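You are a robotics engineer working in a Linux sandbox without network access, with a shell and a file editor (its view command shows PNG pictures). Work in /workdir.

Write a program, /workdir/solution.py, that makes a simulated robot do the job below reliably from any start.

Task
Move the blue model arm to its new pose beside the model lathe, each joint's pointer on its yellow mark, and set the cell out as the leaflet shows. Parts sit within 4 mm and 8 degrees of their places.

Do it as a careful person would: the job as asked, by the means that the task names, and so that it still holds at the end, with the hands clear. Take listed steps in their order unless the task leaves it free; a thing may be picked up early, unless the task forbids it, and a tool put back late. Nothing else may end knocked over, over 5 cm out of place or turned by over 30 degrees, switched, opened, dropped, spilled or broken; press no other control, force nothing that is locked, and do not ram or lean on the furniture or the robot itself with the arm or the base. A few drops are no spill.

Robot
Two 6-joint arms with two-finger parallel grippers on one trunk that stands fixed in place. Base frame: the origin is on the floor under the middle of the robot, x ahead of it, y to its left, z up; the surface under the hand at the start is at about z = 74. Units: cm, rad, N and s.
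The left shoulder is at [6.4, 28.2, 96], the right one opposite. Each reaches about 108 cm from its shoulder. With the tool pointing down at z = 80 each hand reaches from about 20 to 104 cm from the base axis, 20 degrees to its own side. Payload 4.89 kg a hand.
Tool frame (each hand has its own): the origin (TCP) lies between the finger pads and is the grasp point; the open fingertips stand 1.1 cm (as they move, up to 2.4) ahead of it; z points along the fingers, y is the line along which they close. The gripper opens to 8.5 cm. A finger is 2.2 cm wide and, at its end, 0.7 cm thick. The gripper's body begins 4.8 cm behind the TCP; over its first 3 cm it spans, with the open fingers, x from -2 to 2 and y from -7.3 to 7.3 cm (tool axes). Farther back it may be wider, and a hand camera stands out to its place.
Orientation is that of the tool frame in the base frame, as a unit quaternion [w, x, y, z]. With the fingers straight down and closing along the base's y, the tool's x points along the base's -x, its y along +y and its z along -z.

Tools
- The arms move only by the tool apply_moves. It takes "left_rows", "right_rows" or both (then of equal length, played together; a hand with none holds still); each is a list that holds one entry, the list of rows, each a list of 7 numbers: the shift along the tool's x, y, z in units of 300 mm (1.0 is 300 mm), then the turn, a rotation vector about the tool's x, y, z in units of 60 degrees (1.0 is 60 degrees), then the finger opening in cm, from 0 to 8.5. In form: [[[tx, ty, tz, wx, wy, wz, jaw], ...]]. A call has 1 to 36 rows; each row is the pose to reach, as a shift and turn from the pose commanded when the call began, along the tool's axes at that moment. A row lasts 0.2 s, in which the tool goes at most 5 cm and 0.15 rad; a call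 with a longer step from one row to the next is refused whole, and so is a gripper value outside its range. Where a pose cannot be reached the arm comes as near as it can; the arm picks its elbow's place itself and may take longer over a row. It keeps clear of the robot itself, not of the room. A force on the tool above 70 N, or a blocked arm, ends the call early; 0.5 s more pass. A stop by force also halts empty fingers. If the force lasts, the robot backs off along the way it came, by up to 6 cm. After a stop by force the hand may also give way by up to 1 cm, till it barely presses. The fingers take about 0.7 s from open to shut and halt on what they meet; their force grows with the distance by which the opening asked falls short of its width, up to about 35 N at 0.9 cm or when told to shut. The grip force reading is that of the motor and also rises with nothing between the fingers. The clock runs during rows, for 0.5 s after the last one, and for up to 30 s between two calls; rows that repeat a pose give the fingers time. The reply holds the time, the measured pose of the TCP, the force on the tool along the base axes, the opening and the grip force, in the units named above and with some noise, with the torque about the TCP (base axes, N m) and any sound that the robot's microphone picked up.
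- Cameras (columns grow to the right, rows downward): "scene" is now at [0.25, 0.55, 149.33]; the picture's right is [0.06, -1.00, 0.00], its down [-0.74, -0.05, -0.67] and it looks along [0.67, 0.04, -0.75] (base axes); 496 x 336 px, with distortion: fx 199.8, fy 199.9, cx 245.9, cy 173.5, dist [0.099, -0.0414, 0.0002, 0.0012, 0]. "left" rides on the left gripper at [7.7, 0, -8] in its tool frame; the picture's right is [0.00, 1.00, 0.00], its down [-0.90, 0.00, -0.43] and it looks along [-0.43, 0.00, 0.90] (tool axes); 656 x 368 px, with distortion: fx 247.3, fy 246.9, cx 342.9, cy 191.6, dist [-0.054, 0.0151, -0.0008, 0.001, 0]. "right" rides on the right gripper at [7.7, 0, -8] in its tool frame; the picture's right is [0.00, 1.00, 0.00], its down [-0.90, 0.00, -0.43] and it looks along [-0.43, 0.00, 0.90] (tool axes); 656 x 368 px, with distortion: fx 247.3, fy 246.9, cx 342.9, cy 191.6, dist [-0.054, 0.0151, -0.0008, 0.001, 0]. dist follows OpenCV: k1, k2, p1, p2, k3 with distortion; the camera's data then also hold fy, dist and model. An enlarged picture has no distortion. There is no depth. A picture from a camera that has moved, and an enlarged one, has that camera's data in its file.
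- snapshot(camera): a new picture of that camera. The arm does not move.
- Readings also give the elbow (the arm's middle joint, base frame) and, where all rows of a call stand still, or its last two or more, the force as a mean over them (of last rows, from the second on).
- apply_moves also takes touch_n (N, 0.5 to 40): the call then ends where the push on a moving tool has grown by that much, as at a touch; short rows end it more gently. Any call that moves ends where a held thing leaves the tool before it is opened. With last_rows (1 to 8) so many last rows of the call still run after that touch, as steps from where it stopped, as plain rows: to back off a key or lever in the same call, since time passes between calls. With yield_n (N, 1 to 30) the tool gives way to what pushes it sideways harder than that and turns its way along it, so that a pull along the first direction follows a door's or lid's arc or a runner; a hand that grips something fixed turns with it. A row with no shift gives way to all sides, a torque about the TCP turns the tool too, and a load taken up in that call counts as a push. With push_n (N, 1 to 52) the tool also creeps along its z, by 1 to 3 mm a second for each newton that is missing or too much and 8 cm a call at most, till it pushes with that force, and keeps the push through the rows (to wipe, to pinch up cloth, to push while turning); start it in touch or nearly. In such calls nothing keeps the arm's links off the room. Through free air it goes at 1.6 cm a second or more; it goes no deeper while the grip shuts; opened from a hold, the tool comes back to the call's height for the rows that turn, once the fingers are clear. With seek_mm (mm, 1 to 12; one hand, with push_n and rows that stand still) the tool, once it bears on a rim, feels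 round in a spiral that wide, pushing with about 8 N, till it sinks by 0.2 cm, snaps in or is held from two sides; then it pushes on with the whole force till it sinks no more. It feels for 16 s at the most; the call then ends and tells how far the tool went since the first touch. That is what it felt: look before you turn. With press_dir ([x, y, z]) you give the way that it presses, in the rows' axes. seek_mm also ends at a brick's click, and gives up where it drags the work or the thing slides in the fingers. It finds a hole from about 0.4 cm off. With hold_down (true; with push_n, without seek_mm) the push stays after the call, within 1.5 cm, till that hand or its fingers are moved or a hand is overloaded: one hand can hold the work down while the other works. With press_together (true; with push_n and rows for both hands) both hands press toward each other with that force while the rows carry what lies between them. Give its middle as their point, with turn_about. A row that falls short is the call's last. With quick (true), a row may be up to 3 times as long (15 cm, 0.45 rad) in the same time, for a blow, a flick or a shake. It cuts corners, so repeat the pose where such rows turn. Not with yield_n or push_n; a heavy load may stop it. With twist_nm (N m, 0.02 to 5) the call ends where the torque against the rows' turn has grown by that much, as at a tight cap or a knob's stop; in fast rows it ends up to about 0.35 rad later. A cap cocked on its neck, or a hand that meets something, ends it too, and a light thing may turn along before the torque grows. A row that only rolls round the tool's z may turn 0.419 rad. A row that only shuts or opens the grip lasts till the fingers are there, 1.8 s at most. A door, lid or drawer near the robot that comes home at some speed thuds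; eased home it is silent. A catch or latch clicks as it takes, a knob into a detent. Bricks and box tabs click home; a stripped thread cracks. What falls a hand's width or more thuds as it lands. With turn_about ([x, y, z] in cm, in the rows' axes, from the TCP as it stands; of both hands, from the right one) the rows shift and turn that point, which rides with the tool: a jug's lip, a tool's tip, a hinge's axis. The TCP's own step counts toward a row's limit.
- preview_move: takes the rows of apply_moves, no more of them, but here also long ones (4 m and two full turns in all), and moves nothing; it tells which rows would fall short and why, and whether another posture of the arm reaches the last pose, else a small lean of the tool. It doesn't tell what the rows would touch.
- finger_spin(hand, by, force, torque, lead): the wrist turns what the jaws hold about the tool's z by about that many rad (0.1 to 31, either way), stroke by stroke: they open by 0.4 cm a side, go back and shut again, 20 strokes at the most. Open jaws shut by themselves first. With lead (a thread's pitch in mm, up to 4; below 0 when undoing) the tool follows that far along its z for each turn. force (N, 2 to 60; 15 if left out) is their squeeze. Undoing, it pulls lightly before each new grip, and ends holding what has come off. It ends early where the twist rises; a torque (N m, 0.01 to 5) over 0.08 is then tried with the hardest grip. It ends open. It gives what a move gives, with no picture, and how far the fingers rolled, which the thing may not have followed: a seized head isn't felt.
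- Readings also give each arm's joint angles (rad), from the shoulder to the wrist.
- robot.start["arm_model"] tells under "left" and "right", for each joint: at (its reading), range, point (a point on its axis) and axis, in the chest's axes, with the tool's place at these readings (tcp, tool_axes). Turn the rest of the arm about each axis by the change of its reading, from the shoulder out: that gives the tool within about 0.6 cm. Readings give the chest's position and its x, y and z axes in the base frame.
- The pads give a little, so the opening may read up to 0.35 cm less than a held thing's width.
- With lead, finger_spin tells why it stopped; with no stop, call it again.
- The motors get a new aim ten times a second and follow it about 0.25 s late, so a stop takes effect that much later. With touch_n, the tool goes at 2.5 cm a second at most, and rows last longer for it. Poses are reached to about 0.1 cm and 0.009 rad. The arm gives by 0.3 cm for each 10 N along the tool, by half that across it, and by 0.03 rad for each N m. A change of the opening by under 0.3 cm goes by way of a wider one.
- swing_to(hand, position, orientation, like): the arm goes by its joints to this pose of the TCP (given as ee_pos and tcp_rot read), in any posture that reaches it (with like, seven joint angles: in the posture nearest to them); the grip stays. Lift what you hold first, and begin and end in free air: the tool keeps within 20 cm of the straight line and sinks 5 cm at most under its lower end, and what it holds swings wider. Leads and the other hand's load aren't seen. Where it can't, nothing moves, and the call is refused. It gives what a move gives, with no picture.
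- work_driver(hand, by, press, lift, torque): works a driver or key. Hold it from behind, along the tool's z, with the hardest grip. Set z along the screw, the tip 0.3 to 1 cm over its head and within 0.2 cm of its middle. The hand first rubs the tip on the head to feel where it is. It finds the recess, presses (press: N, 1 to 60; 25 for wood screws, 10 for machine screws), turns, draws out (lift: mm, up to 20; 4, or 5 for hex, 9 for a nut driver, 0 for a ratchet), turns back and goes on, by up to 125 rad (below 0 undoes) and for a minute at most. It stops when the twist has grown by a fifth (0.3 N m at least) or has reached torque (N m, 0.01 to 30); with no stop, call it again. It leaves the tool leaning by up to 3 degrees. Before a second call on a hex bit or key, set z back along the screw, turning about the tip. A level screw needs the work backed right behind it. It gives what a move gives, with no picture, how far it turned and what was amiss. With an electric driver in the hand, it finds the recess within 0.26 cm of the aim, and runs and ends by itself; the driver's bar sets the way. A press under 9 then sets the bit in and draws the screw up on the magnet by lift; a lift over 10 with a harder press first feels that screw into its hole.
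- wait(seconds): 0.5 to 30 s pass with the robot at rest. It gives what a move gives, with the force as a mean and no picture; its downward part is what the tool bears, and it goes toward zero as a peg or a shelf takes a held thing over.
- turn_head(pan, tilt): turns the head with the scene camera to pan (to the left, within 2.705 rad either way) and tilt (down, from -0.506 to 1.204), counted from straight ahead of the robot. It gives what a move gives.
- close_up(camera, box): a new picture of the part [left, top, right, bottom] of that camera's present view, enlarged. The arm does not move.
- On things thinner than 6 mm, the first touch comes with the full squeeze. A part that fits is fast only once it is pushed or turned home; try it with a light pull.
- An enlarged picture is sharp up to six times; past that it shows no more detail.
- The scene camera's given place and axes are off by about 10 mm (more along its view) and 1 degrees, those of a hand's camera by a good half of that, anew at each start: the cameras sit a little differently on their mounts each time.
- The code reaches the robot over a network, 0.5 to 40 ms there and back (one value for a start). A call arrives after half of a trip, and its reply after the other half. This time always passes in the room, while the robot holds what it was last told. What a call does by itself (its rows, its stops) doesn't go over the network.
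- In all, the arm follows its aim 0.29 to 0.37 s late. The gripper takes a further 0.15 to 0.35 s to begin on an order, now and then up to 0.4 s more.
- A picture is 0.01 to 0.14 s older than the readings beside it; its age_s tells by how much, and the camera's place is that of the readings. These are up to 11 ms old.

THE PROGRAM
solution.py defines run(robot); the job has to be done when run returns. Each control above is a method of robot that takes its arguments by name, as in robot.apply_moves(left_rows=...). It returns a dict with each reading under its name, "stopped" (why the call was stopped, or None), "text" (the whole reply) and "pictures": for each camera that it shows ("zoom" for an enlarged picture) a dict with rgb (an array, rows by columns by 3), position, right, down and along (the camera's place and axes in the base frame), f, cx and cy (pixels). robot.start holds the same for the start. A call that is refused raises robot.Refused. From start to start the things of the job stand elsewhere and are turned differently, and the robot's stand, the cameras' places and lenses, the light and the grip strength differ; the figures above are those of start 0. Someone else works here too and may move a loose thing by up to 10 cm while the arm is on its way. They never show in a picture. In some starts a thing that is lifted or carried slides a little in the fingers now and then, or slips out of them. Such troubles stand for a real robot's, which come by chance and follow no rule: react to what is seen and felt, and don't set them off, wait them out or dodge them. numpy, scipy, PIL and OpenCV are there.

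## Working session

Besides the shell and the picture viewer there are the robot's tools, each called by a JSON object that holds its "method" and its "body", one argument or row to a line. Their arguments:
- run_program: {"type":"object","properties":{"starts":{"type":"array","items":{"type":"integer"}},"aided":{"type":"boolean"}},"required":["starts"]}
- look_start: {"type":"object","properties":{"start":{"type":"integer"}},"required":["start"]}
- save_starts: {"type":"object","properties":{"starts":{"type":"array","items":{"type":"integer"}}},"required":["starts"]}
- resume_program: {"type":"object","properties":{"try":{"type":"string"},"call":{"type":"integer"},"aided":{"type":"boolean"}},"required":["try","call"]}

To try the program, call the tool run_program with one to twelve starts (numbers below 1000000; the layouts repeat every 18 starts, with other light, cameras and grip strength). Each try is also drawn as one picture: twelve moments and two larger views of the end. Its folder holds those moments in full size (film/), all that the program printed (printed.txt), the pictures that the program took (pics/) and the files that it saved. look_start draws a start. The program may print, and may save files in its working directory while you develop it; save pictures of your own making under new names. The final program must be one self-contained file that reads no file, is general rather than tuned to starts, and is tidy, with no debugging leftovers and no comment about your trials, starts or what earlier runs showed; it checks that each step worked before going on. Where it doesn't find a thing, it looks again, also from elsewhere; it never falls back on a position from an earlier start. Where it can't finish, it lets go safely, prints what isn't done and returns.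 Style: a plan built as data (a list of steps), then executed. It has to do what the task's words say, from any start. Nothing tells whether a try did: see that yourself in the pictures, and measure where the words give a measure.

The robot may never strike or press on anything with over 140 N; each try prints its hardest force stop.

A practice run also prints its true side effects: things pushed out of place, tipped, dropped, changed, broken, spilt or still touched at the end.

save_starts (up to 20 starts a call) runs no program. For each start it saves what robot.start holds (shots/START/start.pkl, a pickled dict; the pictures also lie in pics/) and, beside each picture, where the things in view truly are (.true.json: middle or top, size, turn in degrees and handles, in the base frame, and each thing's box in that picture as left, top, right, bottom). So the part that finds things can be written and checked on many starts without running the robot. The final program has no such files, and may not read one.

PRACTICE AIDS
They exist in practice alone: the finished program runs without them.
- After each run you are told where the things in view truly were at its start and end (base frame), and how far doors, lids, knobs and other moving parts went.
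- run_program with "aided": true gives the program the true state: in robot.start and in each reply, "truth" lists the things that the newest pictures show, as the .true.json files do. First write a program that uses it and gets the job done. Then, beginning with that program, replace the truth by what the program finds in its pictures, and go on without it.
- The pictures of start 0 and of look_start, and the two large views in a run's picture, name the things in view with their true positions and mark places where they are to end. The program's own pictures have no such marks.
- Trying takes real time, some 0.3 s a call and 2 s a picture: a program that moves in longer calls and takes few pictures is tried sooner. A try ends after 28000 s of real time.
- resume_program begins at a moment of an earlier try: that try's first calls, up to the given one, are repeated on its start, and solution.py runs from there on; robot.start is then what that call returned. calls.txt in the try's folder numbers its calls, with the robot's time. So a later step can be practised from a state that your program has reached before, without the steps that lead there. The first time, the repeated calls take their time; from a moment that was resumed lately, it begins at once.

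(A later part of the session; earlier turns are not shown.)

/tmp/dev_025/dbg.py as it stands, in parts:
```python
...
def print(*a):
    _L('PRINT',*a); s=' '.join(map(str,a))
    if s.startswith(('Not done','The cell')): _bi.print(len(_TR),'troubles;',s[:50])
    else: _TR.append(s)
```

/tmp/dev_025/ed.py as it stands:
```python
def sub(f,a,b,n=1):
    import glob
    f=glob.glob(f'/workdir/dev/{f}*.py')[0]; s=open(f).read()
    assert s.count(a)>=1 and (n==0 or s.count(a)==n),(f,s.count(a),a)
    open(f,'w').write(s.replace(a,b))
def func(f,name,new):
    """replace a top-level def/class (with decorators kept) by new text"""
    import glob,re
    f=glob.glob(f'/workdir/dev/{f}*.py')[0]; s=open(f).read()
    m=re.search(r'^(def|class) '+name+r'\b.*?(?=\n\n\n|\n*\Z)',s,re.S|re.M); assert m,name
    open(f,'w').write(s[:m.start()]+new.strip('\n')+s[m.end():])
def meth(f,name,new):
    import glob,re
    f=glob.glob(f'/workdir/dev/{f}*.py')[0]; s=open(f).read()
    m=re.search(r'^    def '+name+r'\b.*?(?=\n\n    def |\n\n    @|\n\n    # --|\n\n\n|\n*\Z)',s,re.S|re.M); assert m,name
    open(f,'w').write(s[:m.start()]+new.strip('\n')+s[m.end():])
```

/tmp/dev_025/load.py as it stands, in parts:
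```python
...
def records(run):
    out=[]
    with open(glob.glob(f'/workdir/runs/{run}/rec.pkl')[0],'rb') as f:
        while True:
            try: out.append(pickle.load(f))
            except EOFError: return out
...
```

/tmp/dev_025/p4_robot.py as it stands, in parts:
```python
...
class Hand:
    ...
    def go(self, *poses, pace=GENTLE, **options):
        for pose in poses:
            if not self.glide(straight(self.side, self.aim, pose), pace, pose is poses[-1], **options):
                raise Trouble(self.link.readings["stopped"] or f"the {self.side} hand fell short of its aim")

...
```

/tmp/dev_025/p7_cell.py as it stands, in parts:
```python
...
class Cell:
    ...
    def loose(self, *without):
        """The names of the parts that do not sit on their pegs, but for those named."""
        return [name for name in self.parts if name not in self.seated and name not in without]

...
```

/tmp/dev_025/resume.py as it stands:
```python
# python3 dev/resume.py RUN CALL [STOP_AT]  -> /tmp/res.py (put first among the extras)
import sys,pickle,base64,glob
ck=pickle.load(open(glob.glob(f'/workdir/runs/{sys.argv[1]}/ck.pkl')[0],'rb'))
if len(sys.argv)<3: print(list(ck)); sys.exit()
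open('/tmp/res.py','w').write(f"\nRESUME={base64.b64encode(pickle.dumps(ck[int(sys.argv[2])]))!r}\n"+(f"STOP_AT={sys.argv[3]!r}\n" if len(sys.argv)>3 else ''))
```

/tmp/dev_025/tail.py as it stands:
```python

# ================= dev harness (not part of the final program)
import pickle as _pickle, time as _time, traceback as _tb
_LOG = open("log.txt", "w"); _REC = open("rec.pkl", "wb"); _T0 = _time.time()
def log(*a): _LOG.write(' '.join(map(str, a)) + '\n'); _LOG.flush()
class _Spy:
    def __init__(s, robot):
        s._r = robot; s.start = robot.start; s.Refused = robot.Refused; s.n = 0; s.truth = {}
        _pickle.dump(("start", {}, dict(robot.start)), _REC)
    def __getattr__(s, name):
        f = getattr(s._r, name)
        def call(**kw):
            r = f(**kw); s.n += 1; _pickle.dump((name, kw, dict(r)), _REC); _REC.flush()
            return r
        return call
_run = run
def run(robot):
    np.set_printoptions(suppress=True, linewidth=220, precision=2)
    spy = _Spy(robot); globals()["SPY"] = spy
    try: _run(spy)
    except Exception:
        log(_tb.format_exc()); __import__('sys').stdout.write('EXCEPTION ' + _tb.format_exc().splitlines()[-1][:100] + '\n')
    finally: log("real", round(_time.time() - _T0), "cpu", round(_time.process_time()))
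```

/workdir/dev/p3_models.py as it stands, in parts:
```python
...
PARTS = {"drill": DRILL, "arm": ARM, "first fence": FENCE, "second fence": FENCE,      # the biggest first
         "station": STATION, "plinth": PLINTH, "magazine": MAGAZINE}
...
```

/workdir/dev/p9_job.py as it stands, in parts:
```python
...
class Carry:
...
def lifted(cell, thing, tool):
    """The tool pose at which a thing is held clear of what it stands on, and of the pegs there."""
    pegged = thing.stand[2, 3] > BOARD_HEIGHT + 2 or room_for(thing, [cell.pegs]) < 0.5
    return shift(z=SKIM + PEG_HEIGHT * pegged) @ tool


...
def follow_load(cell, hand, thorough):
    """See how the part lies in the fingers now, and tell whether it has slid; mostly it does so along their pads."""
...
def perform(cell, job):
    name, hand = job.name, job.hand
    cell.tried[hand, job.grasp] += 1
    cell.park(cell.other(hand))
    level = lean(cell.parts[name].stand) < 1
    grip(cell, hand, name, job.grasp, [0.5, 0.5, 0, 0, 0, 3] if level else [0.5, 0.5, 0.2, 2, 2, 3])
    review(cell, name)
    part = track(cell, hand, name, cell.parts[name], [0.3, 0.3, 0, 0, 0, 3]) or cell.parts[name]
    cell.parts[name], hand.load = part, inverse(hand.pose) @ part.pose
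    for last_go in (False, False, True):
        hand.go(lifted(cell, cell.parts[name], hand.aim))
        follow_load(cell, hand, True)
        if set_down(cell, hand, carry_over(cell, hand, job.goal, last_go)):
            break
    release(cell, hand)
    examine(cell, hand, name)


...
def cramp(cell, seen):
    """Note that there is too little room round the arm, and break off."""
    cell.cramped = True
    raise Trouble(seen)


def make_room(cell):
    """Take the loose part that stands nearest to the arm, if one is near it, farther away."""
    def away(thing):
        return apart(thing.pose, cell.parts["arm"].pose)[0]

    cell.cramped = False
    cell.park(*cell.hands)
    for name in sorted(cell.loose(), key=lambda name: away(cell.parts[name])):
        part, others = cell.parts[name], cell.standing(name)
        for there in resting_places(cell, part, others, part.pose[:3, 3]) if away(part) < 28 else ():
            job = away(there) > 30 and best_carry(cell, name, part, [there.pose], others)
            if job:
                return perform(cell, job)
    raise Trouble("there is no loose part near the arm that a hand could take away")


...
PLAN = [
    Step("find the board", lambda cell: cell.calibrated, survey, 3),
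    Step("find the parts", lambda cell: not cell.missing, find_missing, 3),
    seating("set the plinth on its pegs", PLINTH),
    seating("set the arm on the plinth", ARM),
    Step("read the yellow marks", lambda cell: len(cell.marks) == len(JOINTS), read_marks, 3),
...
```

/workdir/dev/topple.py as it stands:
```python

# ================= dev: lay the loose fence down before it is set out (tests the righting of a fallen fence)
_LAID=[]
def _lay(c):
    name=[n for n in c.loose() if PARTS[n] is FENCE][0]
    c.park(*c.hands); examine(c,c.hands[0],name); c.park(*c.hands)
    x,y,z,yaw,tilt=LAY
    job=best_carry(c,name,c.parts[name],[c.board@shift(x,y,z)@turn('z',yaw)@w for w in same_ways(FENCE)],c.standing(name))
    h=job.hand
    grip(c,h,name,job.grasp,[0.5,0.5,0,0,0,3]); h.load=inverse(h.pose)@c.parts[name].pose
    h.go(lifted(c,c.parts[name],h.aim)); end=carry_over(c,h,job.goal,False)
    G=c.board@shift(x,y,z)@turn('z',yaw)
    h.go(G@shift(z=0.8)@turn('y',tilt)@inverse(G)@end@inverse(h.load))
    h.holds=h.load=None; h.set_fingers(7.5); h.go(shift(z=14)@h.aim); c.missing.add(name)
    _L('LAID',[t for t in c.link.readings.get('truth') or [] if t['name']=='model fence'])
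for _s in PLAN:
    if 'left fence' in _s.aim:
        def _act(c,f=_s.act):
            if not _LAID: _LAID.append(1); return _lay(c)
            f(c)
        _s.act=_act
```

```bash
cd /workdir && grep -v "credit\|follow_load same\|send left 8 {} True\|send left [0-9]* {} True" runs/027_start123/log.txt | cut -c1-230 | head -150
```

```text
   2 t 918.4 c    2  > examine left second fence
   9 t 930.5 c    4  < examine fence [-37.14   2.65  -1.2 ] yaw 162.0 lean 0.0  ERR [0.01 0.02 0.   0.  ] true tilt 0 seated None doubtful False
  11 t 938.2 c    4  > grip left second fence
  15 t 946.7 c    5    < track fence [-37.1    2.68  -1.2 ] yaw 162.0 lean 0.0  ERR [ 0.05 -0.02  0.   -0.02] true tilt 0
  17 t 952.7 c    5    send left 12 {'touch_n': 12} True miss [-0.02 -0.02 -0.04] 0.2 F [ 0.1 -0.6  0.3] gap 3.01 
  18 t 952.7 c    7    < track fence [-37.08   2.71  -1.2 ] yaw 161.8 lean 0.0  ERR [ 0.08 -0.04  0.   -0.18] true tilt 0
  19 t 956.6 c    7  < grip gap 0.55
  20 t 958.7 c    7  > carry_over left False
  23 t 960.5 c    8      < track fence [-37.11   2.79   0.85] yaw 161.8 lean 0.2  ERR [ 0.06 -0.01  0.05 -0.14] true tilt 0
  26 t 973.8 c    8  LAID [{'name': 'model fence', 'centre': [56.0, -15.5, 80.2], 'size': [2.2, 10.0, 10.0], 'yaw': -90.0, 'tilt': 0, 'foot_top_z': [75.2, 85.2]}, {'name': 'model fence', 'centre': [66.3, 35.6, 74.7], 'size': [2.2,
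  26 t 973.8 c    8  === STEP find the parts
  26 t 973.8 c    8  > find_missing
  33 t 988.2 c   14  === STEP set the left fence on its pegs
  33 t 988.2 c   14  > set_out fence (-19.37, -8, 0)
  34 t 998.2 c   14    > review
  35 t 998.2 c   28    < next_carry [second fence left g26 to [-29.    2.5   3.8] 180 cost 0.0]
  35 t 998.2 c   28    > perform [second fence left g26 to [-29.    2.5   3.8] 180 cost 0.0]
  35 t 998.2 c   28      > grip left second fence
  40 t1025.9 c   29        < track fence [-35.49   3.28  -0.02] yaw -11.0 lean 95.0  ERR [ 0.95  4.88  1.98 -0.02] true tilt 95
  42 t1031.0 c   29        send left 9 {'touch_n': 12} True miss [-0.02 -0.01 -0.04] 0.3 F [-0.9 -0.6 -0.7] gap 3.39 
  43 t1031.0 c   30        < track fence [-35.49   3.26  -0.02] yaw -11.0 lean 95.0  ERR [0.93 4.87 1.98 0.  ] true tilt 95
  45 t1037.0 c   30      < grip gap 0.88
  45 t1037.0 c   30      > review second fence
  47 t1037.0 c   31      < track fence [-35.47   3.26  -0.02] yaw -11.0 lean 95.0  ERR [0.93 4.96 1.98 0.03] true tilt 95
  50 t1040.2 c   32        < track fence [-35.47   3.3    2.04] yaw -12.5 lean 94.9  ERR [ 0.97  4.85  2.04 -1.54] true tilt 95
  50 t1040.2 c   32      > carry_over left False
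  51 t1044.9 c   33        send left 12 {} False miss [-0.02  0.03 -0.03] 0.1 F [ 0.1 -0.3 -0.1] gap 0.12 stopped in row 12 (left hand): the held thing left the tool; the commanded pose is now the measured one
  51 t1044.9 c   33        TROUBLE in carry_over stopped in row 12 (left hand): the held thing left the tool; the commanded pose is now the measured one
  51 t1044.9 c   33  PRINT set the left fence on its pegs: stopped in row 12 (left hand): the held thing left the tool; the commanded pose is now the measured one
  51 t1044.9 c   33  > let_go
  51 t1044.9 c   33    > release left
  53 t1050.0 c   33      send left 9 {'touch_n': 12} True miss [-0.01 -0.05 -0.  ] 0.0 F [0.1 0.5 0.7] gap 3.37 
  53 t1050.0 c   33  === STEP find the parts
  53 t1050.0 c   33  > find_missing
  60 t1069.7 c   36  === STEP set the left fence on its pegs
  60 t1069.7 c   36  > set_out fence (-19.37, -8, 0)
  61 t1076.4 c   36    > review
  62 t1076.4 c   52    < next_carry [second fence left g26 to [-29.    2.5   3.8] 180 cost -0.1]
  62 t1076.4 c   52    > perform [second fence left g26 to [-29.    2.5   3.8] 180 cost -0.1]
  62 t1076.4 c   52      > grip left second fence
  66 t1104.3 c   52        < track fence [-34.44   4.56  -0.02] yaw -27.0 lean 95.0  ERR [2.23 4.43 1.98 0.05] true tilt 95
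  68 t1109.2 c   52        send left 9 {'touch_n': 12} True miss [-0.06 -0.01  0.  ] 0.3 F [-0.8  0.2  0.5] gap 3.37 
  69 t1109.2 c   53        < track fence [-34.44   4.57  -0.02] yaw -26.9 lean 95.0  ERR [2.24 4.42 1.98 0.1 ] true tilt 95
  71 t1114.4 c   53      < grip gap 0.89
  71 t1114.4 c   53      > review second fence
  73 t1114.4 c   54      < track fence [-34.4    4.54  -0.02] yaw -26.9 lean 95.0  ERR [2.21 4.49 1.98 0.1 ] true tilt 95
  76 t1117.3 c   55        < track fence [-34.36   4.57   1.97] yaw -27.9 lean 94.9  ERR [ 2.24  4.44  1.97 -0.89] true tilt 95
  76 t1117.3 c   55      > carry_over left False
  78 t1121.8 c   56          < track fence [-33.01   5.03   3.11] yaw -123.6 lean 93.5  ERR [ 3.3   3.79  3.51 -0.58] true tilt 94
  80 t1125.4 c   57          < track fence [-31.37   4.73   4.76] yaw -145.3 lean 92.4  ERR [ 4.19  2.76  4.76 -0.27] true tilt 93
  82 t1129.3 c   58          < track fence [-29.84   3.83   6.7 ] yaw -162.8 lean 91.0  ERR [4.8  1.42 5.2  0.22] true tilt 91
  84 t1133.2 c   59          < track fence [-29.     2.51   8.79] yaw -179.9 lean 89.6  ERR [ 4.98 -0.02  4.99  0.13] true tilt 90
  87 t1136.2 c   60          < track fence [-28.99   2.45   5.83] yaw -179.9 lean 89.6  ERR [5.02 0.08 4.93 0.14] true tilt 90
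  87 t1136.2 c   60      > set_down left
  89 t1140.8 c   60        send left 8 {'touch_n': 8} False miss [-0.06  0.    0.26] 0.3 F [-0.3 -0.4  1.6] gap 0.89 stopped in row 7 (left hand): the force on the tool changed by as much as was asked; the commanded pose now lies 
  89 t1140.8 c   60      < set_down off goal [ 0.    0.03  0.05 -0.13 -0.18  0.19]
  89 t1140.8 c   60      > release left
  91 t1145.9 c   60        send left 9 {'touch_n': 12} True miss [ 0.01 -0.02  0.01] 0.0 F [ 0.  -0.5 -0.2] gap 3.46 
  91 t1145.9 c   60      > examine left second fence
  99 t1163.4 c   60      < examine fence [-29.02   2.45   3.8 ] yaw -179.8 lean 90.0  ERR [5.02 0.01 5.   0.22] true tilt 90 seated None doubtful False
  99 t1163.4 c   60  === STEP set the left fence on its pegs
  99 t1163.4 c   60  > set_out fence (-19.37, -8, 0)
 101 t1169.8 c   60    > review
 102 t1169.8 c   62    < next_carry [second fence left g23 to [-19.37  -8.     0.  ] 180 cost 1.9]
 102 t1169.8 c   62    > perform [second fence left g23 to [-19.37  -8.     0.  ] 180 cost 1.9]
 102 t1169.8 c   62      > grip left second fence
 106 t1179.2 c   62        < track fence [-29.01   2.62   3.8 ] yaw -179.8 lean 90.0  ERR [ 5.19 -0.01  5.    0.21] true tilt 90
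 108 t1185.3 c   62        send left 13 {'touch_n': 12} True miss [-0.04 -0.02  0.01] 0.2 F [-0.6  0.   0.3] gap 3.01 
 109 t1185.3 c   63        < track fence [-28.99   2.71   3.8 ] yaw -179.9 lean 90.0  ERR [ 5.28 -0.03  5.    0.15] true tilt 90
 110 t1188.5 c   63      < grip gap 0.55
 110 t1188.5 c   63      > review second fence
 112 t1188.5 c   64      < track fence [-28.97   2.65   3.8 ] yaw -179.8 lean 90.0  ERR [ 5.22 -0.05  5.    0.19] true tilt 90
 115 t1191.1 c   65        < track fence [-28.93   2.39   5.94] yaw -179.8 lean 90.6  ERR [ 4.95 -0.09  5.14  0.16] true tilt 90
 115 t1191.1 c   65      > carry_over left False
 117 t1195.7 c   66          < track fence [-27.11   0.83   4.02] yaw -180.0 lean 59.9  ERR [ 4.39 -0.01  4.42  0.05] true tilt 60
 119 t1199.2 c   66          < track fence [-25.25  -3.     3.51] yaw -179.9 lean 30.0  ERR [ 2.57 -0.07  2.61  0.15] true tilt 30
 121 t1203.0 c   67          < track fence [-23.36  -8.04   4.98] yaw -179.9 lean 0.4  ERR [ 0.02 -0.06  0.08  0.15] true tilt 1
 124 t1205.9 c   68          < track fence [-19.37  -8.19   3.11] yaw -179.9 lean 1.3  ERR [-0.12 -0.05  0.11  0.15] true tilt 1
 124 t1205.9 c   68      > set_down left
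 126 t1211.5 c   68        send left 10 {'touch_n': 8} False miss [ 0.07 -0.05  0.32] 0.7 F [1.1 0.2 1.1] gap 0.55 stopped in row 9 (left hand): the force on the tool changed by as much as was asked; the commanded pose now lies on
 126 t1211.5 c   68      < set_down off goal [-0.05  0.04  0.02  0.71  0.01  0.14]
 126 t1211.5 c   68      > release left
 128 t1217.9 c   68        send left 14 {'touch_n': 12} True miss [-0.01  0.07  0.01] 0.1 F [0.3 0.3 0.4] gap 3.02 
 128 t1217.9 c   68      > examine left second fence
 136 t1231.6 c   70      < examine fence [-19.36  -8.02   0.  ] yaw -179.8 lean 0.0  ERR [-0.05  0.04  0.    0.19] true tilt 0 seated (-19.37, -8, 0) doubtful False
 136 t1231.6 c   70  === STEP look the cell over
 136 t1231.6 c   70  > check_all
 138 t1238.4 c   70    > examine right first fence
 145 t1250.6 c   71    < examine fence [20.47 -8.07  0.  ] yaw 179.9 lean 0.0  ERR [-0.09  0.01  0.   -0.12] true tilt 0 seated (20.5, -8, 0) doubtful False
 145 t1250.6 c   71    > examine right drill
 150 t1260.5 c   72    < examine drill [16.46  8.8   0.  ] yaw 0.1 lean 0.0  ERR [-0.03  0.03  0.    0.12] true tilt 0 seated (16.5, 8.8, 0) doubtful False
 150 t1260.5 c   72    > examine right station
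 155 t1270.9 c   73    < examine station [14.95 -2.54  0.  ] yaw -0.2 lean 0.0  ERR [-0.06  0.03  0.   -0.15] true tilt 0 seated (15, -2.5, 0) doubtful False
 155 t1270.9 c   73    > examine right arm
 161 t1289.0 c   80    < examine arm [ 7.44 -8.5   2.2 ] yaw -0.0 lean 0.0 [135.02  33.71   9.52 -37.87] ERR [-0.03  0.04  0.   -1.99] true tilt 0 trueJ [133.4  33.8   9.7 -38.7] seated (7.5, -8.5, 2.2) doubtful False
 162 t1302.9 c   80    > examine left magazine
 167 t1313.6 c   82    < examine magazine [ -2.05 -10.44   0.  ] yaw -179.8 lean 0.0  ERR [0.03 0.03 0.   0.24] true tilt 0 seated (-2, -10.5, 0) doubtful False
 167 t1313.6 c   82    > examine left second fence
 175 t1328.1 c   83    < examine fence [-19.39  -8.01   0.  ] yaw -179.9 lean 0.0  ERR [-0.04  0.07  0.    0.16] true tilt 0 seated (-19.37, -8, 0) doubtful False
 177 t1335.0 c   83  === STEP turn the shoulder and the elbow to their marks
 177 t1335.0 c   83  > turn_joints [1, 2]
 177 t1335.0 c   83    > steady_base
 177 t1335.0 c   83      > grip left arm
 181 t1345.8 c   84        < track arm [ 7.47 -8.49  2.24] yaw -0.0 lean 0.0 [135.02  33.71   9.52 -37.87] ERR [-0.02  0.01  0.04 -1.99] true tilt 0 trueJ [133.4  33.8   9.7 -38.7]
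 183 t1350.8 c   84        send left 9 {'touch_n': 12} True miss [ 0.03  0.   -0.08] 0.3 F [0.2 0.1 0.6] gap 7.98 
 184 t1350.8 c   85        < track arm [ 7.47 -8.5   2.24] yaw -0.0 lean 0.0 [135.02  33.71   9.52 -37.87] ERR [-0.02  0.01  0.04 -1.99] true tilt 0 trueJ [133.4  33.8   9.7 -38.7]
 186 t1356.3 c   85      < grip gap 5.59
 186 t1356.3 c   85    < joint_path [[135.02  33.71   9.52 -37.87] [135.02  30.    15.   -37.87]]
 186 t1356.3 c   85    < best_lead 0
 186 t1356.3 c   85    > grip right arm
 190 t1367.0 c   86      < track arm [ 7.47 -8.4   2.23] yaw -0.0 lean 0.0 [135.36  34.46   9.61 -36.27] ERR [ 0.08  0.01  0.03 -1.99] true tilt 0 trueJ [133.6  34.2  10.3 -38.2]
 192 t1373.3 c   86      send right 12 {'touch_n': 12} True miss [-0.05 -0.05  0.11] 0.3 F [-0.2 -0.1  0.4] gap 3.95 
 195 t1373.3 c   90      < track arm [ 7.48 -8.43  2.25] yaw -0.0 lean 0.0 [135.37  34.4    9.79 -35.48] ERR [ 0.04 -0.    0.05 -1.99] true tilt 0 trueJ [133.8  34.4  10.6 -37.9]
 196 t1380.2 c   90      send right 6 {} True miss [-0.04 -0.03  0.07] 0.4 F [ 0.1 -0.5  1.1] gap 1.63 
 197 t1382.2 c   90      send right 6 {} True miss [-0.04 -0.03  0.06] 0.4 F [0.1 0.4 0.1] gap 1.63 
 197 t1382.2 c   90    < grip gap 1.63
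 197 t1382.2 c   90    > lead right
 198 t1384.1 c   90      send right 6 {'touch_n': 40} True miss [-0.01 -0.03  0.03] 0.4 F [1.1 0.4 0.9] gap 1.63  heard: click
 198 t1384.1 c   90    > release right
 200 t1389.5 c   90      send right 11 {'touch_n': 12} True miss [ 0.01  0.04 -0.03] 0.3 F [-0.4 -0.4 -0.2] gap 4.01 
 200 t1389.5 c   90    > examine right arm
 206 t1405.7 c   97    < examine arm [ 7.45 -8.49  2.2 ] yaw -0.0 lean 0.0 [135.01  30.82  15.33 -36.72] ERR [-0.01  0.03  0.   -1.99] true tilt 0 trueJ [133.4  30.9  15.6 -36.7] seated (7.5, -8.5, 2.2) doubtful False
 206 t1405.7 c   97  === STEP turn the wrist to its mark
 206 t1405.7 c   97  > turn_joints [3]
 206 t1405.7 c   97    > steady_base
 206 t1405.7 c   97    < joint_path [[135.01  30.82  15.33 -36.72] [135.01  30.82  15.33 -45.  ]]
 206 t1405.7 c   97    < best_lead None
 206 t1405.7 c   97    TROUBLE in turn_joints the hand has no room to move the arm
 206 t1405.7 c   97  PRINT turn the wrist to its mark: the hand has no room to move the arm
 206 t1405.7 c   97  > let_go
 206 t1405.7 c   97    > release left
 208 t1417.0 c   97      send left 9 {'touch_n': 12} True miss [0.07 0.   0.03] 0.1 F [0.2 0.2 0.7] gap 8.02 
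 208 t1417.0 c   97  === STEP make room round the arm
 211 t1432.1 c   97  PRINT make room round the arm: there is no loose part near the arm that a hand could take away
 211 t1432.1 c   97  > let_go
 211 t1432.1 c   97  === STEP turn the wrist to its mark
 211 t1432.1 c   97  > turn_joints [3]
 211 t1432.1 c   97    > steady_base
 211 t1432.1 c   97      > grip left arm
 215 t1442.1 c   98        < track arm [ 7.48 -8.51  2.24] yaw -0.0 lean 0.0 [135.01  30.82  15.33 -36.72] ERR [-0.04 -0.    0.04 -1.99] true tilt 0 trueJ [133.6  30.9  15.6 -36.5]
 217 t1447.4 c   98        send left 9 {'touch_n': 12} True miss [ 0.08  0.03 -0.02] 0.2 F [ 0.4 -1.  -0.4] gap 8.02 
 220 t1447.4 c  101        < track arm [ 7.45 -8.51  2.2 ] yaw -0.0 lean 0.0 [135.01  30.82  15.33 -36.72] ERR [-0.04  0.03 -0.   -1.99] true tilt 0 trueJ [133.6  30.9  15.6 -36.5]
 222 t1454.9 c  101      < grip gap 5.61
 222 t1454.9 c  101    < joint_path [[135.01  30.82  15.33 -36.72] [135.01  30.82  15.33 -45.  ]]
 222 t1454.9 c  101    < best_lead None
 222 t1454.9 c  101    TROUBLE in turn_joints the hand has no room to move the arm
 222 t1454.9 c  101  PRINT turn the wrist to its mark: the hand has no room to move the arm
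 222 t1454.9 c  101  > let_go
 222 t1454.9 c  101    > release left
 224 t1460.2 c  101      send left 9 {'touch_n': 12} True miss [0.07 0.02 0.05] 0.1 F [0.4 0.7 0.2] gap 8.02 
```

View /workdir/runs/027_start123/film.png

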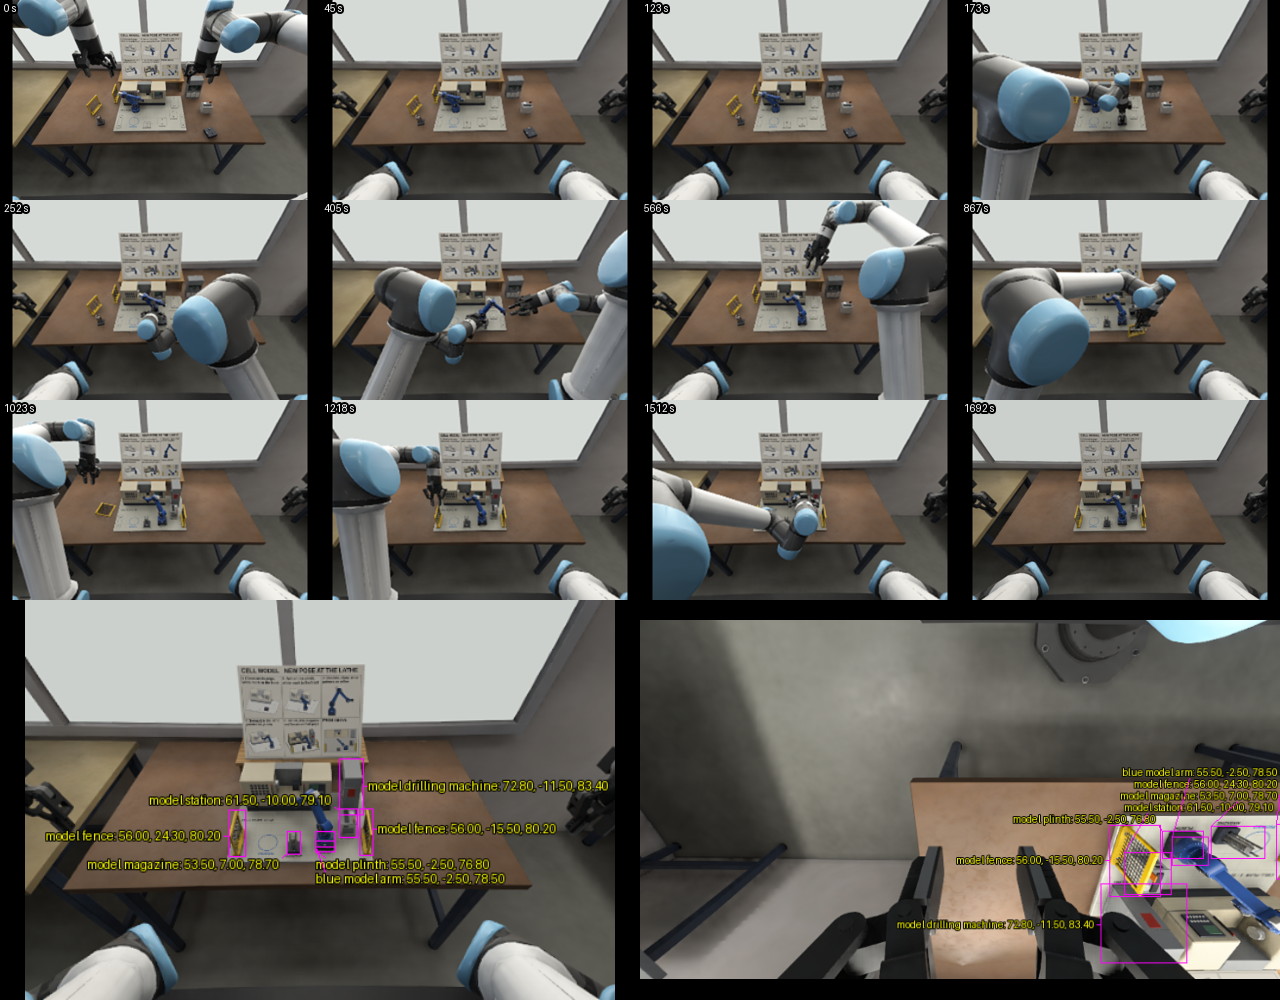

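```bash
cd /workdir && grep "examine arm\|=== STEP" runs/025_start123/log.txt | cut -c1-230 | head -24; grep -c . runs/025_start123/printed.txt; tail -5 runs/025_start123/printed.txt | cut -c1-300; python3 - <<'EOF'
exec(open('/workdir/dev/load.py').read())
R=records('025_start123')
for i in range(205,553,12):
    for j in range(i,i+12):
        if j<len(R):
            J={u['name']:u['now'] for u in (R[j][2].get('truth') or []) if 'now' in u}
            if len(J)==4: print(j,[J['model '+k] for k in ('turret','upper arm','forearm','wrist')]); break
EOF
```

```text
   0 t   0.0 c    1  === STEP find the board
  35 t  86.1 c   72  === STEP set the plinth on its pegs
  75 t 185.0 c   82  === STEP set the arm on the plinth
  82 t 202.3 c   87    < examine arm [-10.21   1.55   0.  ] yaw 11.6 lean 0.0 [  0.   -30.01  59.64  16.16] ERR [ 0.03 -0.01  0.   -0.38] true tilt 0 trueJ [  0. -30.  60.  15.] seated None doubtful False
 120 t 288.9 c  101      < examine arm [ 7.45 -8.48  2.2 ] yaw -0.0 lean 0.0 [  0.33 -30.14  59.98  14.91] ERR [-0.   -0.07  0.    0.01] true tilt 0 trueJ [ -0.1 -30.3  60.   15.1] seated (7.5, -8.5, 2.2) doubtful False
 120 t 288.9 c  101  === STEP read the yellow marks
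 130 t 308.5 c  101  === STEP turn the shoulder and the elbow to their marks
 162 t 388.9 c  114    < examine arm [ 7.48 -8.49  2.2 ] yaw 0.0 lean 0.0 [ 0.44 29.95 15.13 16.48] ERR [-0.01 -0.    0.    0.01] true tilt 0 trueJ [-0.  30.3 15.4 15.1] seated (7.5, -8.5, 2.2) doubtful False
 162 t 388.9 c  114  === STEP turn the wrist to its mark
 180 t 443.4 c  120    < examine arm [ 7.49 -8.53  2.2 ] yaw 0.0 lean 0.0 [  0.53  30.59  15.43 -44.15] ERR [-0.06 -0.01  0.    0.01] true tilt 0 trueJ [ -0.1  31.   15.4 -44.9] seated (7.5, -8.5, 2.2) doubtful False
 180 t 443.4 c  120  === STEP swing the arm to the lathe
 205 t 527.1 c  132    < examine arm [ 7.43 -8.47  2.2 ] yaw 0.0 lean 0.0 [135.01  30.2   15.39 -44.46] ERR [0.01 0.05 0.   0.01] true tilt 0 trueJ [134.8  30.6  15.4 -44.8] seated (7.5, -8.5, 2.2) doubtful False
 205 t 527.1 c  132  === STEP let go of the arm
 215 t 565.0 c  138    < examine arm [ 7.42 -8.52  2.2 ] yaw 0.0 lean 0.0 [134.93  30.52  15.28 -44.23] ERR [-0.04  0.06  0.    0.01] true tilt 0 trueJ [134.8  30.6  15.4 -44.8] seated (7.5, -8.5, 2.2) doubtful False
 215 t 565.0 c  138  === STEP set the station on its pegs
 254 t 637.4 c  146  === STEP set the drill on its pegs
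 297 t 719.1 c  155  === STEP set the magazine on its pegs
 336 t 784.5 c  164  === STEP set the right fence on its pegs
 413 t 908.8 c  189  === STEP set the left fence on its pegs
 436 t 950.3 c  191  === STEP find the parts
 475 t1046.5 c  205  === STEP find the parts
 514 t1154.0 c  217  === STEP find the parts
1
4 troubles; Not done: find the parts; set the left fence on it
205 [134.8, 30.6, 15.4, -44.8]
219 [134.8, 30.6, 15.4, -44.8]
229 [134.8, 30.6, 15.4, -44.8]
241 [134.8, 30.6, 15.4, -44.8]
253 [134.8, 30.6, 15.4, -44.8]
265 [134.8, 30.6, 15.4, -44.8]
277 [134.8, 30.6, 15.4, -44.8]
289 [134.8, 30.6, 15.4, -44.8]
301 [134.8, 30.6, 15.4, -44.8]
313 [134.8, 30.6, 15.4, -44.8]
325 [134.8, 30.6, 15.4, -44.8]
337 [134.8, 30.6, 15.4, -44.8]
349 [134.8, 30.6, 15.4, -44.8]
361 [134.8, 30.6, 15.4, -44.8]
373 [134.8, 30.6, 15.4, -44.8]
385 [134.8, 30.6, 15.4, -44.8]
397 [134.8, 30.6, 15.4, -44.8]
409 [134.8, 30.6, 15.4, -44.8]
430 [134.8, 30.6, 15.4, -44.8]
433 [134.8, 30.6, 15.4, -44.8]
445 [134.8, 30.6, 15.4, -44.8]
458 [134.8, 30.6, 15.4, -44.8]
469 [134.8, 30.6, 15.4, -44.8]
482 [134.8, 30.6, 15.4, -44.8]
494 [134.8, 30.6, 15.4, -44.8]
507 [134.8, 30.6, 15.4, -44.8]
517 [134.8, 30.6, 15.4, -44.8]
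533 [134.8, 30.6, 15.4, -44.8]
541 [134.8, 30.6, 15.4, -44.8]
```

```bash
cd /workdir && cat > /tmp/e9.py <<'EOF'
exec(open('/workdir/dev/ed.py').read())
sub('p9','''"""Take the loose part that stands nearest to the arm, if one is near it, farther away."""''','''"""Take the part that stands nearest to the arm, if one is near it, farther away."""''')
sub('p9','''    for name in sorted(cell.loose(), key=lambda name: away(cell.parts[name])):''','''    for name in sorted(PARTS.keys() - {"plinth", "arm"}, key=lambda name: away(cell.parts[name])):''')
sub('p9','there is no loose part near the arm','there is no part near the arm')
sub('p9','''    cell.tried[hand, job.grasp] += 1
''','''    cell.tried[hand, job.grasp] += 1
    cell.seated.pop(name, None)
''')
EOF
python3 /tmp/e9.py; python3 dev/resume.py 025_start123 413 && echo "LAY=(-25.5,-4,-1.2,8,25)" >> /tmp/res.py && ./build.sh /tmp/res.py dev/dbg.py dev/topple.py dev/tail.py
```

```text
2156 solution.py
```

{"method": "resume_program", "body": {
  "try": "025_start123",
  "call": 413,
  "aided": true
}}

```text
start 123: the program ran to its end; ended at 1407 s after 204 calls; force stops 0; side effects: none; picture: runs/028_start123/film.png
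truly, at the start (base frame, cm): model plinth middle [47.5, -30.6, 75.6], turned -161.0 degrees; model station middle [65.3, -32.1, 77.9], turned 1.0 degrees; model drilling machine middle [80.2, -25.4, 82.2], turned 1.0 degrees; model magazine middle [55.9, 36.2, 77.5], turned 17.0 degrees; model fence middle [77.8, 30.5, 79.0], turned -91.0 degrees; model fence middle [66.6, 42.1, 79.0], turned -108.0 degrees; blue model arm middle [65.5, 15.2, 76.3], turned -78.0 degrees; model forearm middle [65.2, 16.3, 87.9], turned to 60.0 degrees (shut -75.0, open 60.0); model upper arm middle [64.8, 18.4, 86.9], turned to -30.0 degrees (shut -60.0, open 75.0); model wrist middle [66.4, 10.7, 84.0], turned to 15.0 degrees (shut -90.0, open 90.0); model turret middle [65.5, 15.2, 80.3], turned to 0.0 degrees (shut -165.0, open 165.0)
truly, at the end (base frame, cm): model plinth middle [55.5, -2.5, 76.8], turned -89.0 degrees; model station middle [61.5, -10.0, 79.1], turned -90.0 degrees; model drilling machine middle [72.8, -11.5, 83.4], turned -90.0 degrees; model magazine middle [53.5, 7.0, 78.7], turned 90.0 degrees; model fence middle [56.0, -15.5, 80.2], turned -90.0 degrees; model fence middle [56.0, 24.3, 80.2], turned -90.0 degrees; blue model arm middle [55.5, -2.5, 78.5], turned -88.0 degrees
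truly, parts that move: model forearm turns from -75 (shut) to 60 (open) degrees: 60 at the start, 9.7 to 60 on the way, 15.5 at the end; model upper arm turns from -60 (shut) to 75 (open) degrees: -30 at the start, -30 to 34.4 on the way, 31.4 at the end; model wrist turns from -90 (shut) to 90 (open) degrees: 15 at the start, -44.8 to 15 on the way, -44.8 at the end; model turret turns from -165 (shut) to 165 (open) degrees: 0 at the start, 0 to 134 on the way, 133.5 at the end
1 troubles; The cell is set out.
```

```bash
cd /workdir && grep -v "credit\|follow_load same\|send left 8 {} True\|send left [0-9]* {} True" runs/028_start123/log.txt | cut -c1-330 | sed -n 8,110p | grep -v "track arm\|send right"
```

```text
  20 t 956.6 c    4  > carry_over left False
  20 t 956.6 c    4    TROUBLE in carry_over there is no clear way for the second fence as it lies in the fingers
  20 t 956.6 c    4  PRINT set the left fence on its pegs: there is no clear way for the second fence as it lies in the fingers
  20 t 956.6 c    4  > let_go
  21 t 958.6 c    4    send left 8 {'touch_n': 6} False miss [0.07 0.04 0.49] 0.3 F [ 0.2 -0.2  0.6] gap 0.56 stopped in row 6 (left hand): the force on the tool changed by as much as was asked; the commanded pose now lies on the row's line, as far along as the tool got
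  21 t 958.6 c    4    > release left
  23 t 964.6 c    4      send left 12 {'touch_n': 12} True miss [0.   0.   0.01] 0.0 F [ 0.6 -0.1  0.3] gap 2.99 
  23 t 964.6 c    4  === STEP find the parts
  23 t 964.6 c    4  > find_missing
  30 t 979.4 c    5  === STEP set the left fence on its pegs
  30 t 979.4 c    5  > set_out fence (-19.37, -8, 0)
  31 t 984.2 c    5    > review
  32 t 984.2 c    6    < next_carry [second fence left g9 to [-19.37  -8.     0.  ] 180 cost -1.0]
  32 t 984.2 c    6    > perform [second fence left g9 to [-19.37  -8.     0.  ] 180 cost -1.0]
  32 t 984.2 c    6      > grip left second fence
  36 t 992.9 c    6        < track fence [-37.13   2.78  -1.2 ] yaw 161.7 lean 0.0  ERR [ 0.05  0.02  0.   -0.31] true tilt 0
  38 t 998.4 c    6        send left 12 {'touch_n': 12} True miss [ 0.04 -0.05  0.03] 0.2 F [ 0.1 -0.1  0.3] gap 2.99 
  39 t 998.4 c    7        < track fence [-37.13   2.78  -1.2 ] yaw 161.7 lean 0.0  ERR [ 0.05  0.01  0.   -0.24] true tilt 0
  40 t1001.7 c    7      < grip gap 0.56
  40 t1001.7 c    7      > review second fence
  42 t1001.7 c    8      < track fence [-37.1    2.77  -1.2 ] yaw 162.1 lean 0.0  ERR [ 0.04 -0.02  0.    0.12] true tilt 0
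  45 t1004.6 c    9        < track fence [-37.1    2.77   0.86] yaw 162.1 lean 0.2  ERR [ 0.03 -0.02  0.06  0.13] true tilt 0
  45 t1004.6 c    9      > carry_over left False
  47 t1008.2 c   10          < track fence [-32.69   0.1    1.31] yaw 166.5 lean 0.2  ERR [ 0.06 -0.03  0.01  0.46] true tilt 0
  49 t1011.1 c   11          < track fence [-28.18  -2.64   1.97] yaw 170.9 lean 0.5  ERR [ 0.03 -0.04  0.07 -0.13] true tilt 0
  51 t1014.6 c   12          < track fence [-23.81  -5.23   2.5 ] yaw 175.6 lean 0.1  ERR [ 0.04 -0.01  0.1  -0.36] true tilt 0
  54 t1017.8 c   13          < track fence [-19.35  -8.     3.08] yaw 180.0 lean 0.2  ERR [-0.03  0.03  0.08 -0.03] true tilt 0
  54 t1017.8 c   13      > set_down left
  56 t1022.9 c   13        send left 10 {'touch_n': 8} False miss [ 0.09 -0.03  0.34] 0.2 F [ 0.4 -1.2  0.4] gap 0.56 stopped in row 9 (left hand): the force on the tool changed by as much as was asked; the commanded pose now lies on the row's line, as far along as the tool got
  56 t1022.9 c   13      < set_down off goal [-0.04 -0.06  0.04  0.15  0.08 -0.04]
  56 t1022.9 c   13      > release left
  58 t1028.9 c   13        send left 12 {'touch_n': 12} True miss [ 0.01 -0.    0.02] 0.0 F [-0.5 -0.5 -0.8] gap 2.98 
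  58 t1028.9 c   13      > examine left second fence
  64 t1038.2 c   14      < examine fence [-19.37  -8.01   0.  ] yaw -180.0 lean 0.0  ERR [-0.04  0.05  0.    0.02] true tilt 0 seated (-19.37, -8, 0) doubtful False
  64 t1038.2 c   14  === STEP look the cell over
  64 t1038.2 c   14  > check_all
  66 t1044.7 c   14    > examine right first fence
  73 t1056.9 c   15    < examine fence [20.46 -8.05  0.  ] yaw 179.9 lean 0.0  ERR [-0.08  0.02  0.   -0.12] true tilt 0 seated (20.5, -8, 0) doubtful False
  73 t1056.9 c   15    > examine right drill
  78 t1066.8 c   16    < examine drill [16.45  8.78  0.  ] yaw 0.0 lean 0.0  ERR [-0.04  0.03  0.    0.05] true tilt 0 seated (16.5, 8.8, 0) doubtful False
  78 t1066.8 c   16    > examine right station
  83 t1076.6 c   17    < examine station [14.95 -2.52  0.  ] yaw -0.2 lean 0.0  ERR [-0.05  0.03  0.   -0.16] true tilt 0 seated (15, -2.5, 0) doubtful False
  83 t1076.6 c   17    > examine right arm
  89 t1094.4 c   23    < examine arm [ 7.45 -8.47  2.2 ] yaw 0.0 lean 0.0 [135.18  33.88   9.57 -39.46] ERR [ 0.    0.03  0.   -1.99] true tilt 0 trueJ [133.4  33.8   9.7 -38.7] seated (7.5, -8.5, 2.2) doubtful False
  90 t1107.2 c   23    > examine left magazine
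  95 t1117.9 c   24    < examine magazine [ -2.04 -10.45   0.  ] yaw -179.8 lean 0.0  ERR [0.03 0.02 0.   0.21] true tilt 0 seated (-2, -10.5, 0) doubtful False
  95 t1117.9 c   24    > examine left second fence
 103 t1132.5 c   25    < examine fence [-19.34  -7.98   0.  ] yaw -180.0 lean 0.0  ERR [-0.01  0.02  0.    0.01] true tilt 0 seated (-19.37, -8, 0) doubtful False
 105 t1139.1 c   25  === STEP turn the shoulder and the elbow to their marks
 105 t1139.1 c   25  > turn_joints [1, 2]
 105 t1139.1 c   25    > steady_base
 105 t1139.1 c   25      > grip left arm
 111 t1154.9 c   26        send left 9 {'touch_n': 12} True miss [-0.07 -0.02  0.04] 0.1 F [-0.2 -0.9  0.2] gap 8.04 
 116 t1162.7 c   29      < grip gap 5.60
 116 t1162.7 c   29    < joint_path [[135.18  33.88   9.57 -39.46] [135.18  30.    15.   -39.46]]
 116 t1162.7 c   29    < best_lead 0
 116 t1162.7 c   29    > grip right arm
 125 t1185.4 c   31    < grip gap 1.60
 125 t1185.4 c   31    > lead right
 126 t1187.2 c   31    > release right
 128 t1193.3 c   32    > examine right arm
 134 t1209.2 c   37    < examine arm [ 7.51 -8.47  2.2 ] yaw -0.0 lean 0.0 [134.54  30.34  15.25 -36.88] ERR [ 0.   -0.03  0.   -1.99] true tilt 0 trueJ [132.9  30.5  15.5 -36.8] seated (7.5, -8.5, 2.2) doubtful False
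 134 t1209.2 c   37  === STEP turn the wrist to its mark
 134 t1209.2 c   37  > turn_joints [3]
 134 t1209.2 c   37    > steady_base
 134 t1209.2 c   37    < joint_path [[134.54  30.34  15.25 -36.88] [134.54  30.34  15.25 -45.  ]]
 134 t1209.2 c   37    < best_lead 6
 134 t1209.2 c   37    > grip right arm
 144 t1243.3 c   40    < grip gap 2.09
 144 t1243.3 c   40    > lead right
 145 t1245.6 c   40    > release right
 147 t1251.0 c   40    > examine right arm
 153 t1267.4 c   46    < examine arm [ 7.48 -8.49  2.2 ] yaw -0.0 lean 0.0 [134.87  31.17  15.21 -44.73] ERR [-0.02 -0.    0.   -1.99] true tilt 0 trueJ [133.4  31.3  15.5 -44.8] seated (7.5, -8.5, 2.2) doubtful False
 153 t1267.4 c   46  === STEP let go of the arm
 153 t1267.4 c   46  > free_base
 153 t1267.4 c   46    > let_go
 153 t1267.4 c   46      > release left
 155 t1278.0 c   46        send left 9 {'touch_n': 12} True miss [ 0.04 -0.02  0.03] 0.3 F [ 0.5 -0.7  0.3] gap 8.07 
 157 t1286.2 c   46    > examine right arm
 163 t1305.3 c   50    < examine arm [ 7.47 -8.53  2.2 ] yaw 0.0 lean 0.0 [135.16  31.4   15.19 -44.27] ERR [-0.06  0.01  0.   -1.99] true tilt 0 trueJ [133.5  31.4  15.5 -44.8] seated (7.5, -8.5, 2.2) doubtful False
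 163 t1305.3 c   50  === STEP look the cell over
 163 t1305.3 c   50  > check_all
 163 t1305.3 c   50    > examine right first fence
 170 t1324.2 c   51    < examine fence [20.46 -8.05  0.  ] yaw 179.9 lean 0.0  ERR [-0.08  0.02  0.   -0.14] true tilt 0 seated (20.5, -8, 0) doubtful False
 170 t1324.2 c   51    > examine right drill
 175 t1334.4 c   52    < examine drill [16.43  8.81  0.  ] yaw 0.1 lean 0.0  ERR [-0.02  0.05  0.    0.14] true tilt 0 seated (16.5, 8.8, 0) doubtful False
 175 t1334.4 c   52    > examine right station
```

```bash
cd /workdir && python3 - <<'EOF'
exec(open('/workdir/dev/ed.py').read())
s=open('/workdir/dev/topple.py').read()
s=s.replace("h.go(lifted(c,c.parts[name],h.aim)); end","h.go(lifted(c,c.parts[name],h.aim)); follow_load(c,h,True); end")
s+='''
_CR=[]
for _s in PLAN:
    if 'wrist' in _s.aim:
        def _act(c,f=_s.act):
            if len(_CR)<2: _CR.append(1); cramp(c,'dev: pretend')
            f(c)
        _s.act=_act
'''
open('/workdir/dev/topple.py','w').write(s)
EOF
for f in runs/02[2-5]_*/log.txt; do grep "examine arm" $f | tail -1 | sed 's/.*lean 0.0 //; s/true tilt.*trueJ//; s/seated.*//' | tr -d '\n'; echo " $f"; done | cut -c1-130
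./build.sh /tmp/res.py dev/dbg.py dev/topple.py dev/tail.py
```

```text
[135.08  30.43  15.27 -43.99] ERR [-0.05 -0.03  0.   -1.02]  [134.1  30.7  15.5 -44.8]  runs/022_start54/log.txt
[134.8   30.31  15.22 -44.35] ERR [-0.04 -0.08  0.   -0.  ]  [135.   30.4  15.5 -44.8]  runs/022_start55/log.txt
 runs/022_start57/log.txt
[133.68  30.84  15.63 -44.04] ERR [-0.01  0.    0.   -0.04]  [134.9  31.2  15.5 -47. ]  runs/022_start58/log.txt
[134.99  30.45  15.21 -44.56] ERR [0.06 0.02 0.   0.01]  [134.8  30.6  15.4 -44.8]  runs/022_start59/log.txt
[134.32  30.41  15.61 -44.11] ERR [-0.04  0.05  0.   -0.04]  [135.   30.8  15.5 -47.5]  runs/022_start60/log.txt
[134.64  30.38  15.35 -44.37] ERR [-0.07 -0.03  0.    0.  ]  [135.   30.5  15.5 -44.8]  runs/022_start61/log.txt
[134.56  30.32  15.56 -44.14] ERR [-0.01  0.03  0.   -0.  ]  [135.2  30.4  15.5 -44.8]  runs/022_start64/log.txt
[134.6   30.44  15.24 -43.88] ERR [-0.01  0.1   0.    0.04]  [135.1  30.6  15.4 -44.8]  runs/022_start66/log.txt
[133.49  30.22  15.44 -42.33] ERR [-0.01  0.01  0.    1.  ]  [135.4  30.5  15.4 -44.8]  runs/022_start67/log.txt
[135.03  30.75  15.55 -43.88] ERR [-0.08  0.05  0.    0.01]  [134.9  30.8  15.8 -44.8]  runs/022_start69/log.txt
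[135.24  30.56  15.19 -44.  ] ERR [ 0.01 -0.04  0.   -1.  ]  [134.7  30.6  15.4 -44.8]  runs/022_start71/log.txt
[134.73  30.47  15.54 -44.24] ERR [-0.07  0.02  0.   -1.03]  [134.   30.3  15.9 -44.8]  runs/023_start4/log.txt
[134.69  30.3   15.3  -44.54] ERR [-0.09  0.05  0.    0.03]  [135.   30.5  15.4 -44.8]  runs/023_start49/log.txt
[135.07  30.78  15.25 -44.87] ERR [-0.09 -0.01  0.    0.04]  [134.7  30.7  15.4 -44.8]  runs/023_start52/log.txt
[135.09  30.2   16.13 -44.38] ERR [ 0.02 -0.12  0.    0.01]  [135.   30.3  16.4 -44.8]  runs/023_start55/log.txt
[135.19  30.17  15.6  -45.14] ERR [ 0.12  0.02  0.   -0.99]  [133.9  30.3  15.5 -44.8]  runs/023_start57/log.txt
[134.12  30.18  15.32 -41.58] ERR [-0.03 -0.01  0.    0.01]  [134.8  30.3  15.5 -44.8]  runs/023_start59/log.txt
[134.64  30.51  15.66 -45.08] ERR [ 0.08 -0.05  0.    1.  ]  [135.4  30.6  15.5 -44.8]  runs/023_start64/log.txt
[135.2   30.46  15.36 -45.57] ERR [-0.    0.02  0.   -1.01]  [133.8  30.6  15.3 -44.8]  runs/023_start74/log.txt
[135.42  30.17  16.82 -44.28] ERR [ 0.07 -0.03  0.   -1.01]  [134.5  30.3  17.1 -44.8]  runs/023_start77/log.txt
[135.05  30.44  15.31 -44.85] ERR [-0.01 -0.08  0.    0.01]  [134.9  30.5  15.5 -44.8]  runs/023_start78/log.txt
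[135.18  30.32  15.24 -43.91] ERR [-0.07 -0.01  0.    0.01]  [134.8  30.4  15.5 -44.8]  runs/023_start80/log.txt
[135.    30.46  15.46 -44.35] ERR [ 0.02 -0.03  0.   -0.01]  [134.8  30.6  15.7 -44.8]  runs/023_start83/log.txt
[134.86  30.42  15.64 -44.97] ERR [-0.05  0.06  0.   -1.02]  [134.2  30.5  15.8 -44.8]  runs/024_start101/log.txt
[134.81  30.97  15.08 -44.25] ERR [ 0.1  -0.02  0.    0.  ]  [134.9  30.8  15.3 -44.8]  runs/024_start104/log.txt
[135.31  30.34  15.27 -44.29] ERR [-0.02 -0.07  0.    0.02]  [135.   30.4  15.4 -44.8]  runs/024_start105/log.txt
[135.19  30.08  16.31 -44.19] ERR [ 0.   -0.01  0.   -0.95]  [134.8  30.1  16.5 -44.8]  runs/024_start106/log.txt
[135.29  31.31  15.18 -44.67] ERR [-0.01  0.01  0.   -1.01]  [134.3  31.4  15.3 -44.8]  runs/024_start107/log.txt
[134.65  30.44  15.26 -44.12] ERR [-0.04  0.04  0.    0.01]  [135.   30.4  15.5 -44.8]  runs/024_start91/log.txt
[134.4   30.58  15.35 -44.85] ERR [-0.07  0.07  0.    0.98]  [135.3  30.7  15.4 -44.8]  runs/024_start92/log.txt
[135.15  30.48  15.5  -44.14] ERR [ 0.02  0.06  0.   -0.  ]  [134.7  30.8  15.3 -44.8]  runs/024_start95/log.txt
[135.01  30.49  15.23 -44.31] ERR [-0.05 -0.03  0.   -0.01]  [134.8  30.6  15.6 -44.8]  runs/024_start96/log.txt
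[134.15  29.52  15.85 -45.98] ERR [-0.08  0.14  0.    0.02]  [134.8  30.2  15.5 -44.8]  runs/024_start97/log.txt
[133.43  30.02  15.51 -43.93] ERR [-0.08  0.08  0.   -0.02]  [135.   30.4  15.5 -44.8]  runs/024_start98/log.txt
[134.99  30.27  15.34 -44.42] ERR [ 0.05  0.02  0.   -1.01]  [134.3  30.4  15.5 -44.8]  runs/024_start99/log.txt
[134.44  30.43  15.35 -42.77] ERR [-0.03  0.02  0.   -1.01]  [133.8  30.5  15.5 -44.8]  runs/025_start108/log.txt
[134.33  30.75  15.14 -43.72] ERR [-0.06 -0.02  0.    0.02]  [134.7  30.6  15.5 -44.8]  runs/025_start110/log.txt
[135.18  31.39  15.43 -47.17] ERR [ 0.07 -0.06  0.    0.01]  [135.   31.4  15.4 -44.8]  runs/025_start111/log.txt
[135.07  30.61  15.27 -44.34] ERR [-0.01  0.03  0.    0.01]  [135.   30.5  15.5 -44.8]  runs/025_start112/log.txt
[135.15  30.08  15.42 -44.76] ERR [ 0.01 -0.04  0.   -0.01]  [134.8  30.4  15.5 -44.8]  runs/025_start113/log.txt
[135.15  30.38  15.32 -44.16] ERR [ 0.03  0.01  0.   -0.97]  [134.   30.5  15.4 -44.8]  runs/025_start116/log.txt
[134.74  30.33  16.12 -44.33] ERR [0.06 0.06 0.   0.02]  [134.8  30.3  16.2 -44.8]  runs/025_start118/log.txt
[135.27  30.02  15.27 -45.31] ERR [-0.01 -0.03  0.    0.01]  [134.9  30.1  15.4 -44.8]  runs/025_start119/log.txt
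[134.75  30.04  15.44 -42.34] ERR [-0.02  0.15  0.   -1.  ]  [134.6  30.4  15.5 -44.8]  runs/025_start120/log.txt
[134.96  30.38  15.23 -44.38] ERR [0.03 0.01 0.   0.05]  [134.9  30.4  15.4 -44.8]  runs/025_start121/log.txt
[134.72  30.93  15.04 -44.58] ERR [-0.08  0.01  0.    0.02]  [134.9  30.7  15.2 -44.8]  runs/025_start122/log.txt
[134.93  30.52  15.28 -44.23] ERR [-0.04  0.06  0.    0.01]  [134.8  30.6  15.4 -44.8]  runs/025_start123/log.txt
2164 solution.py
```

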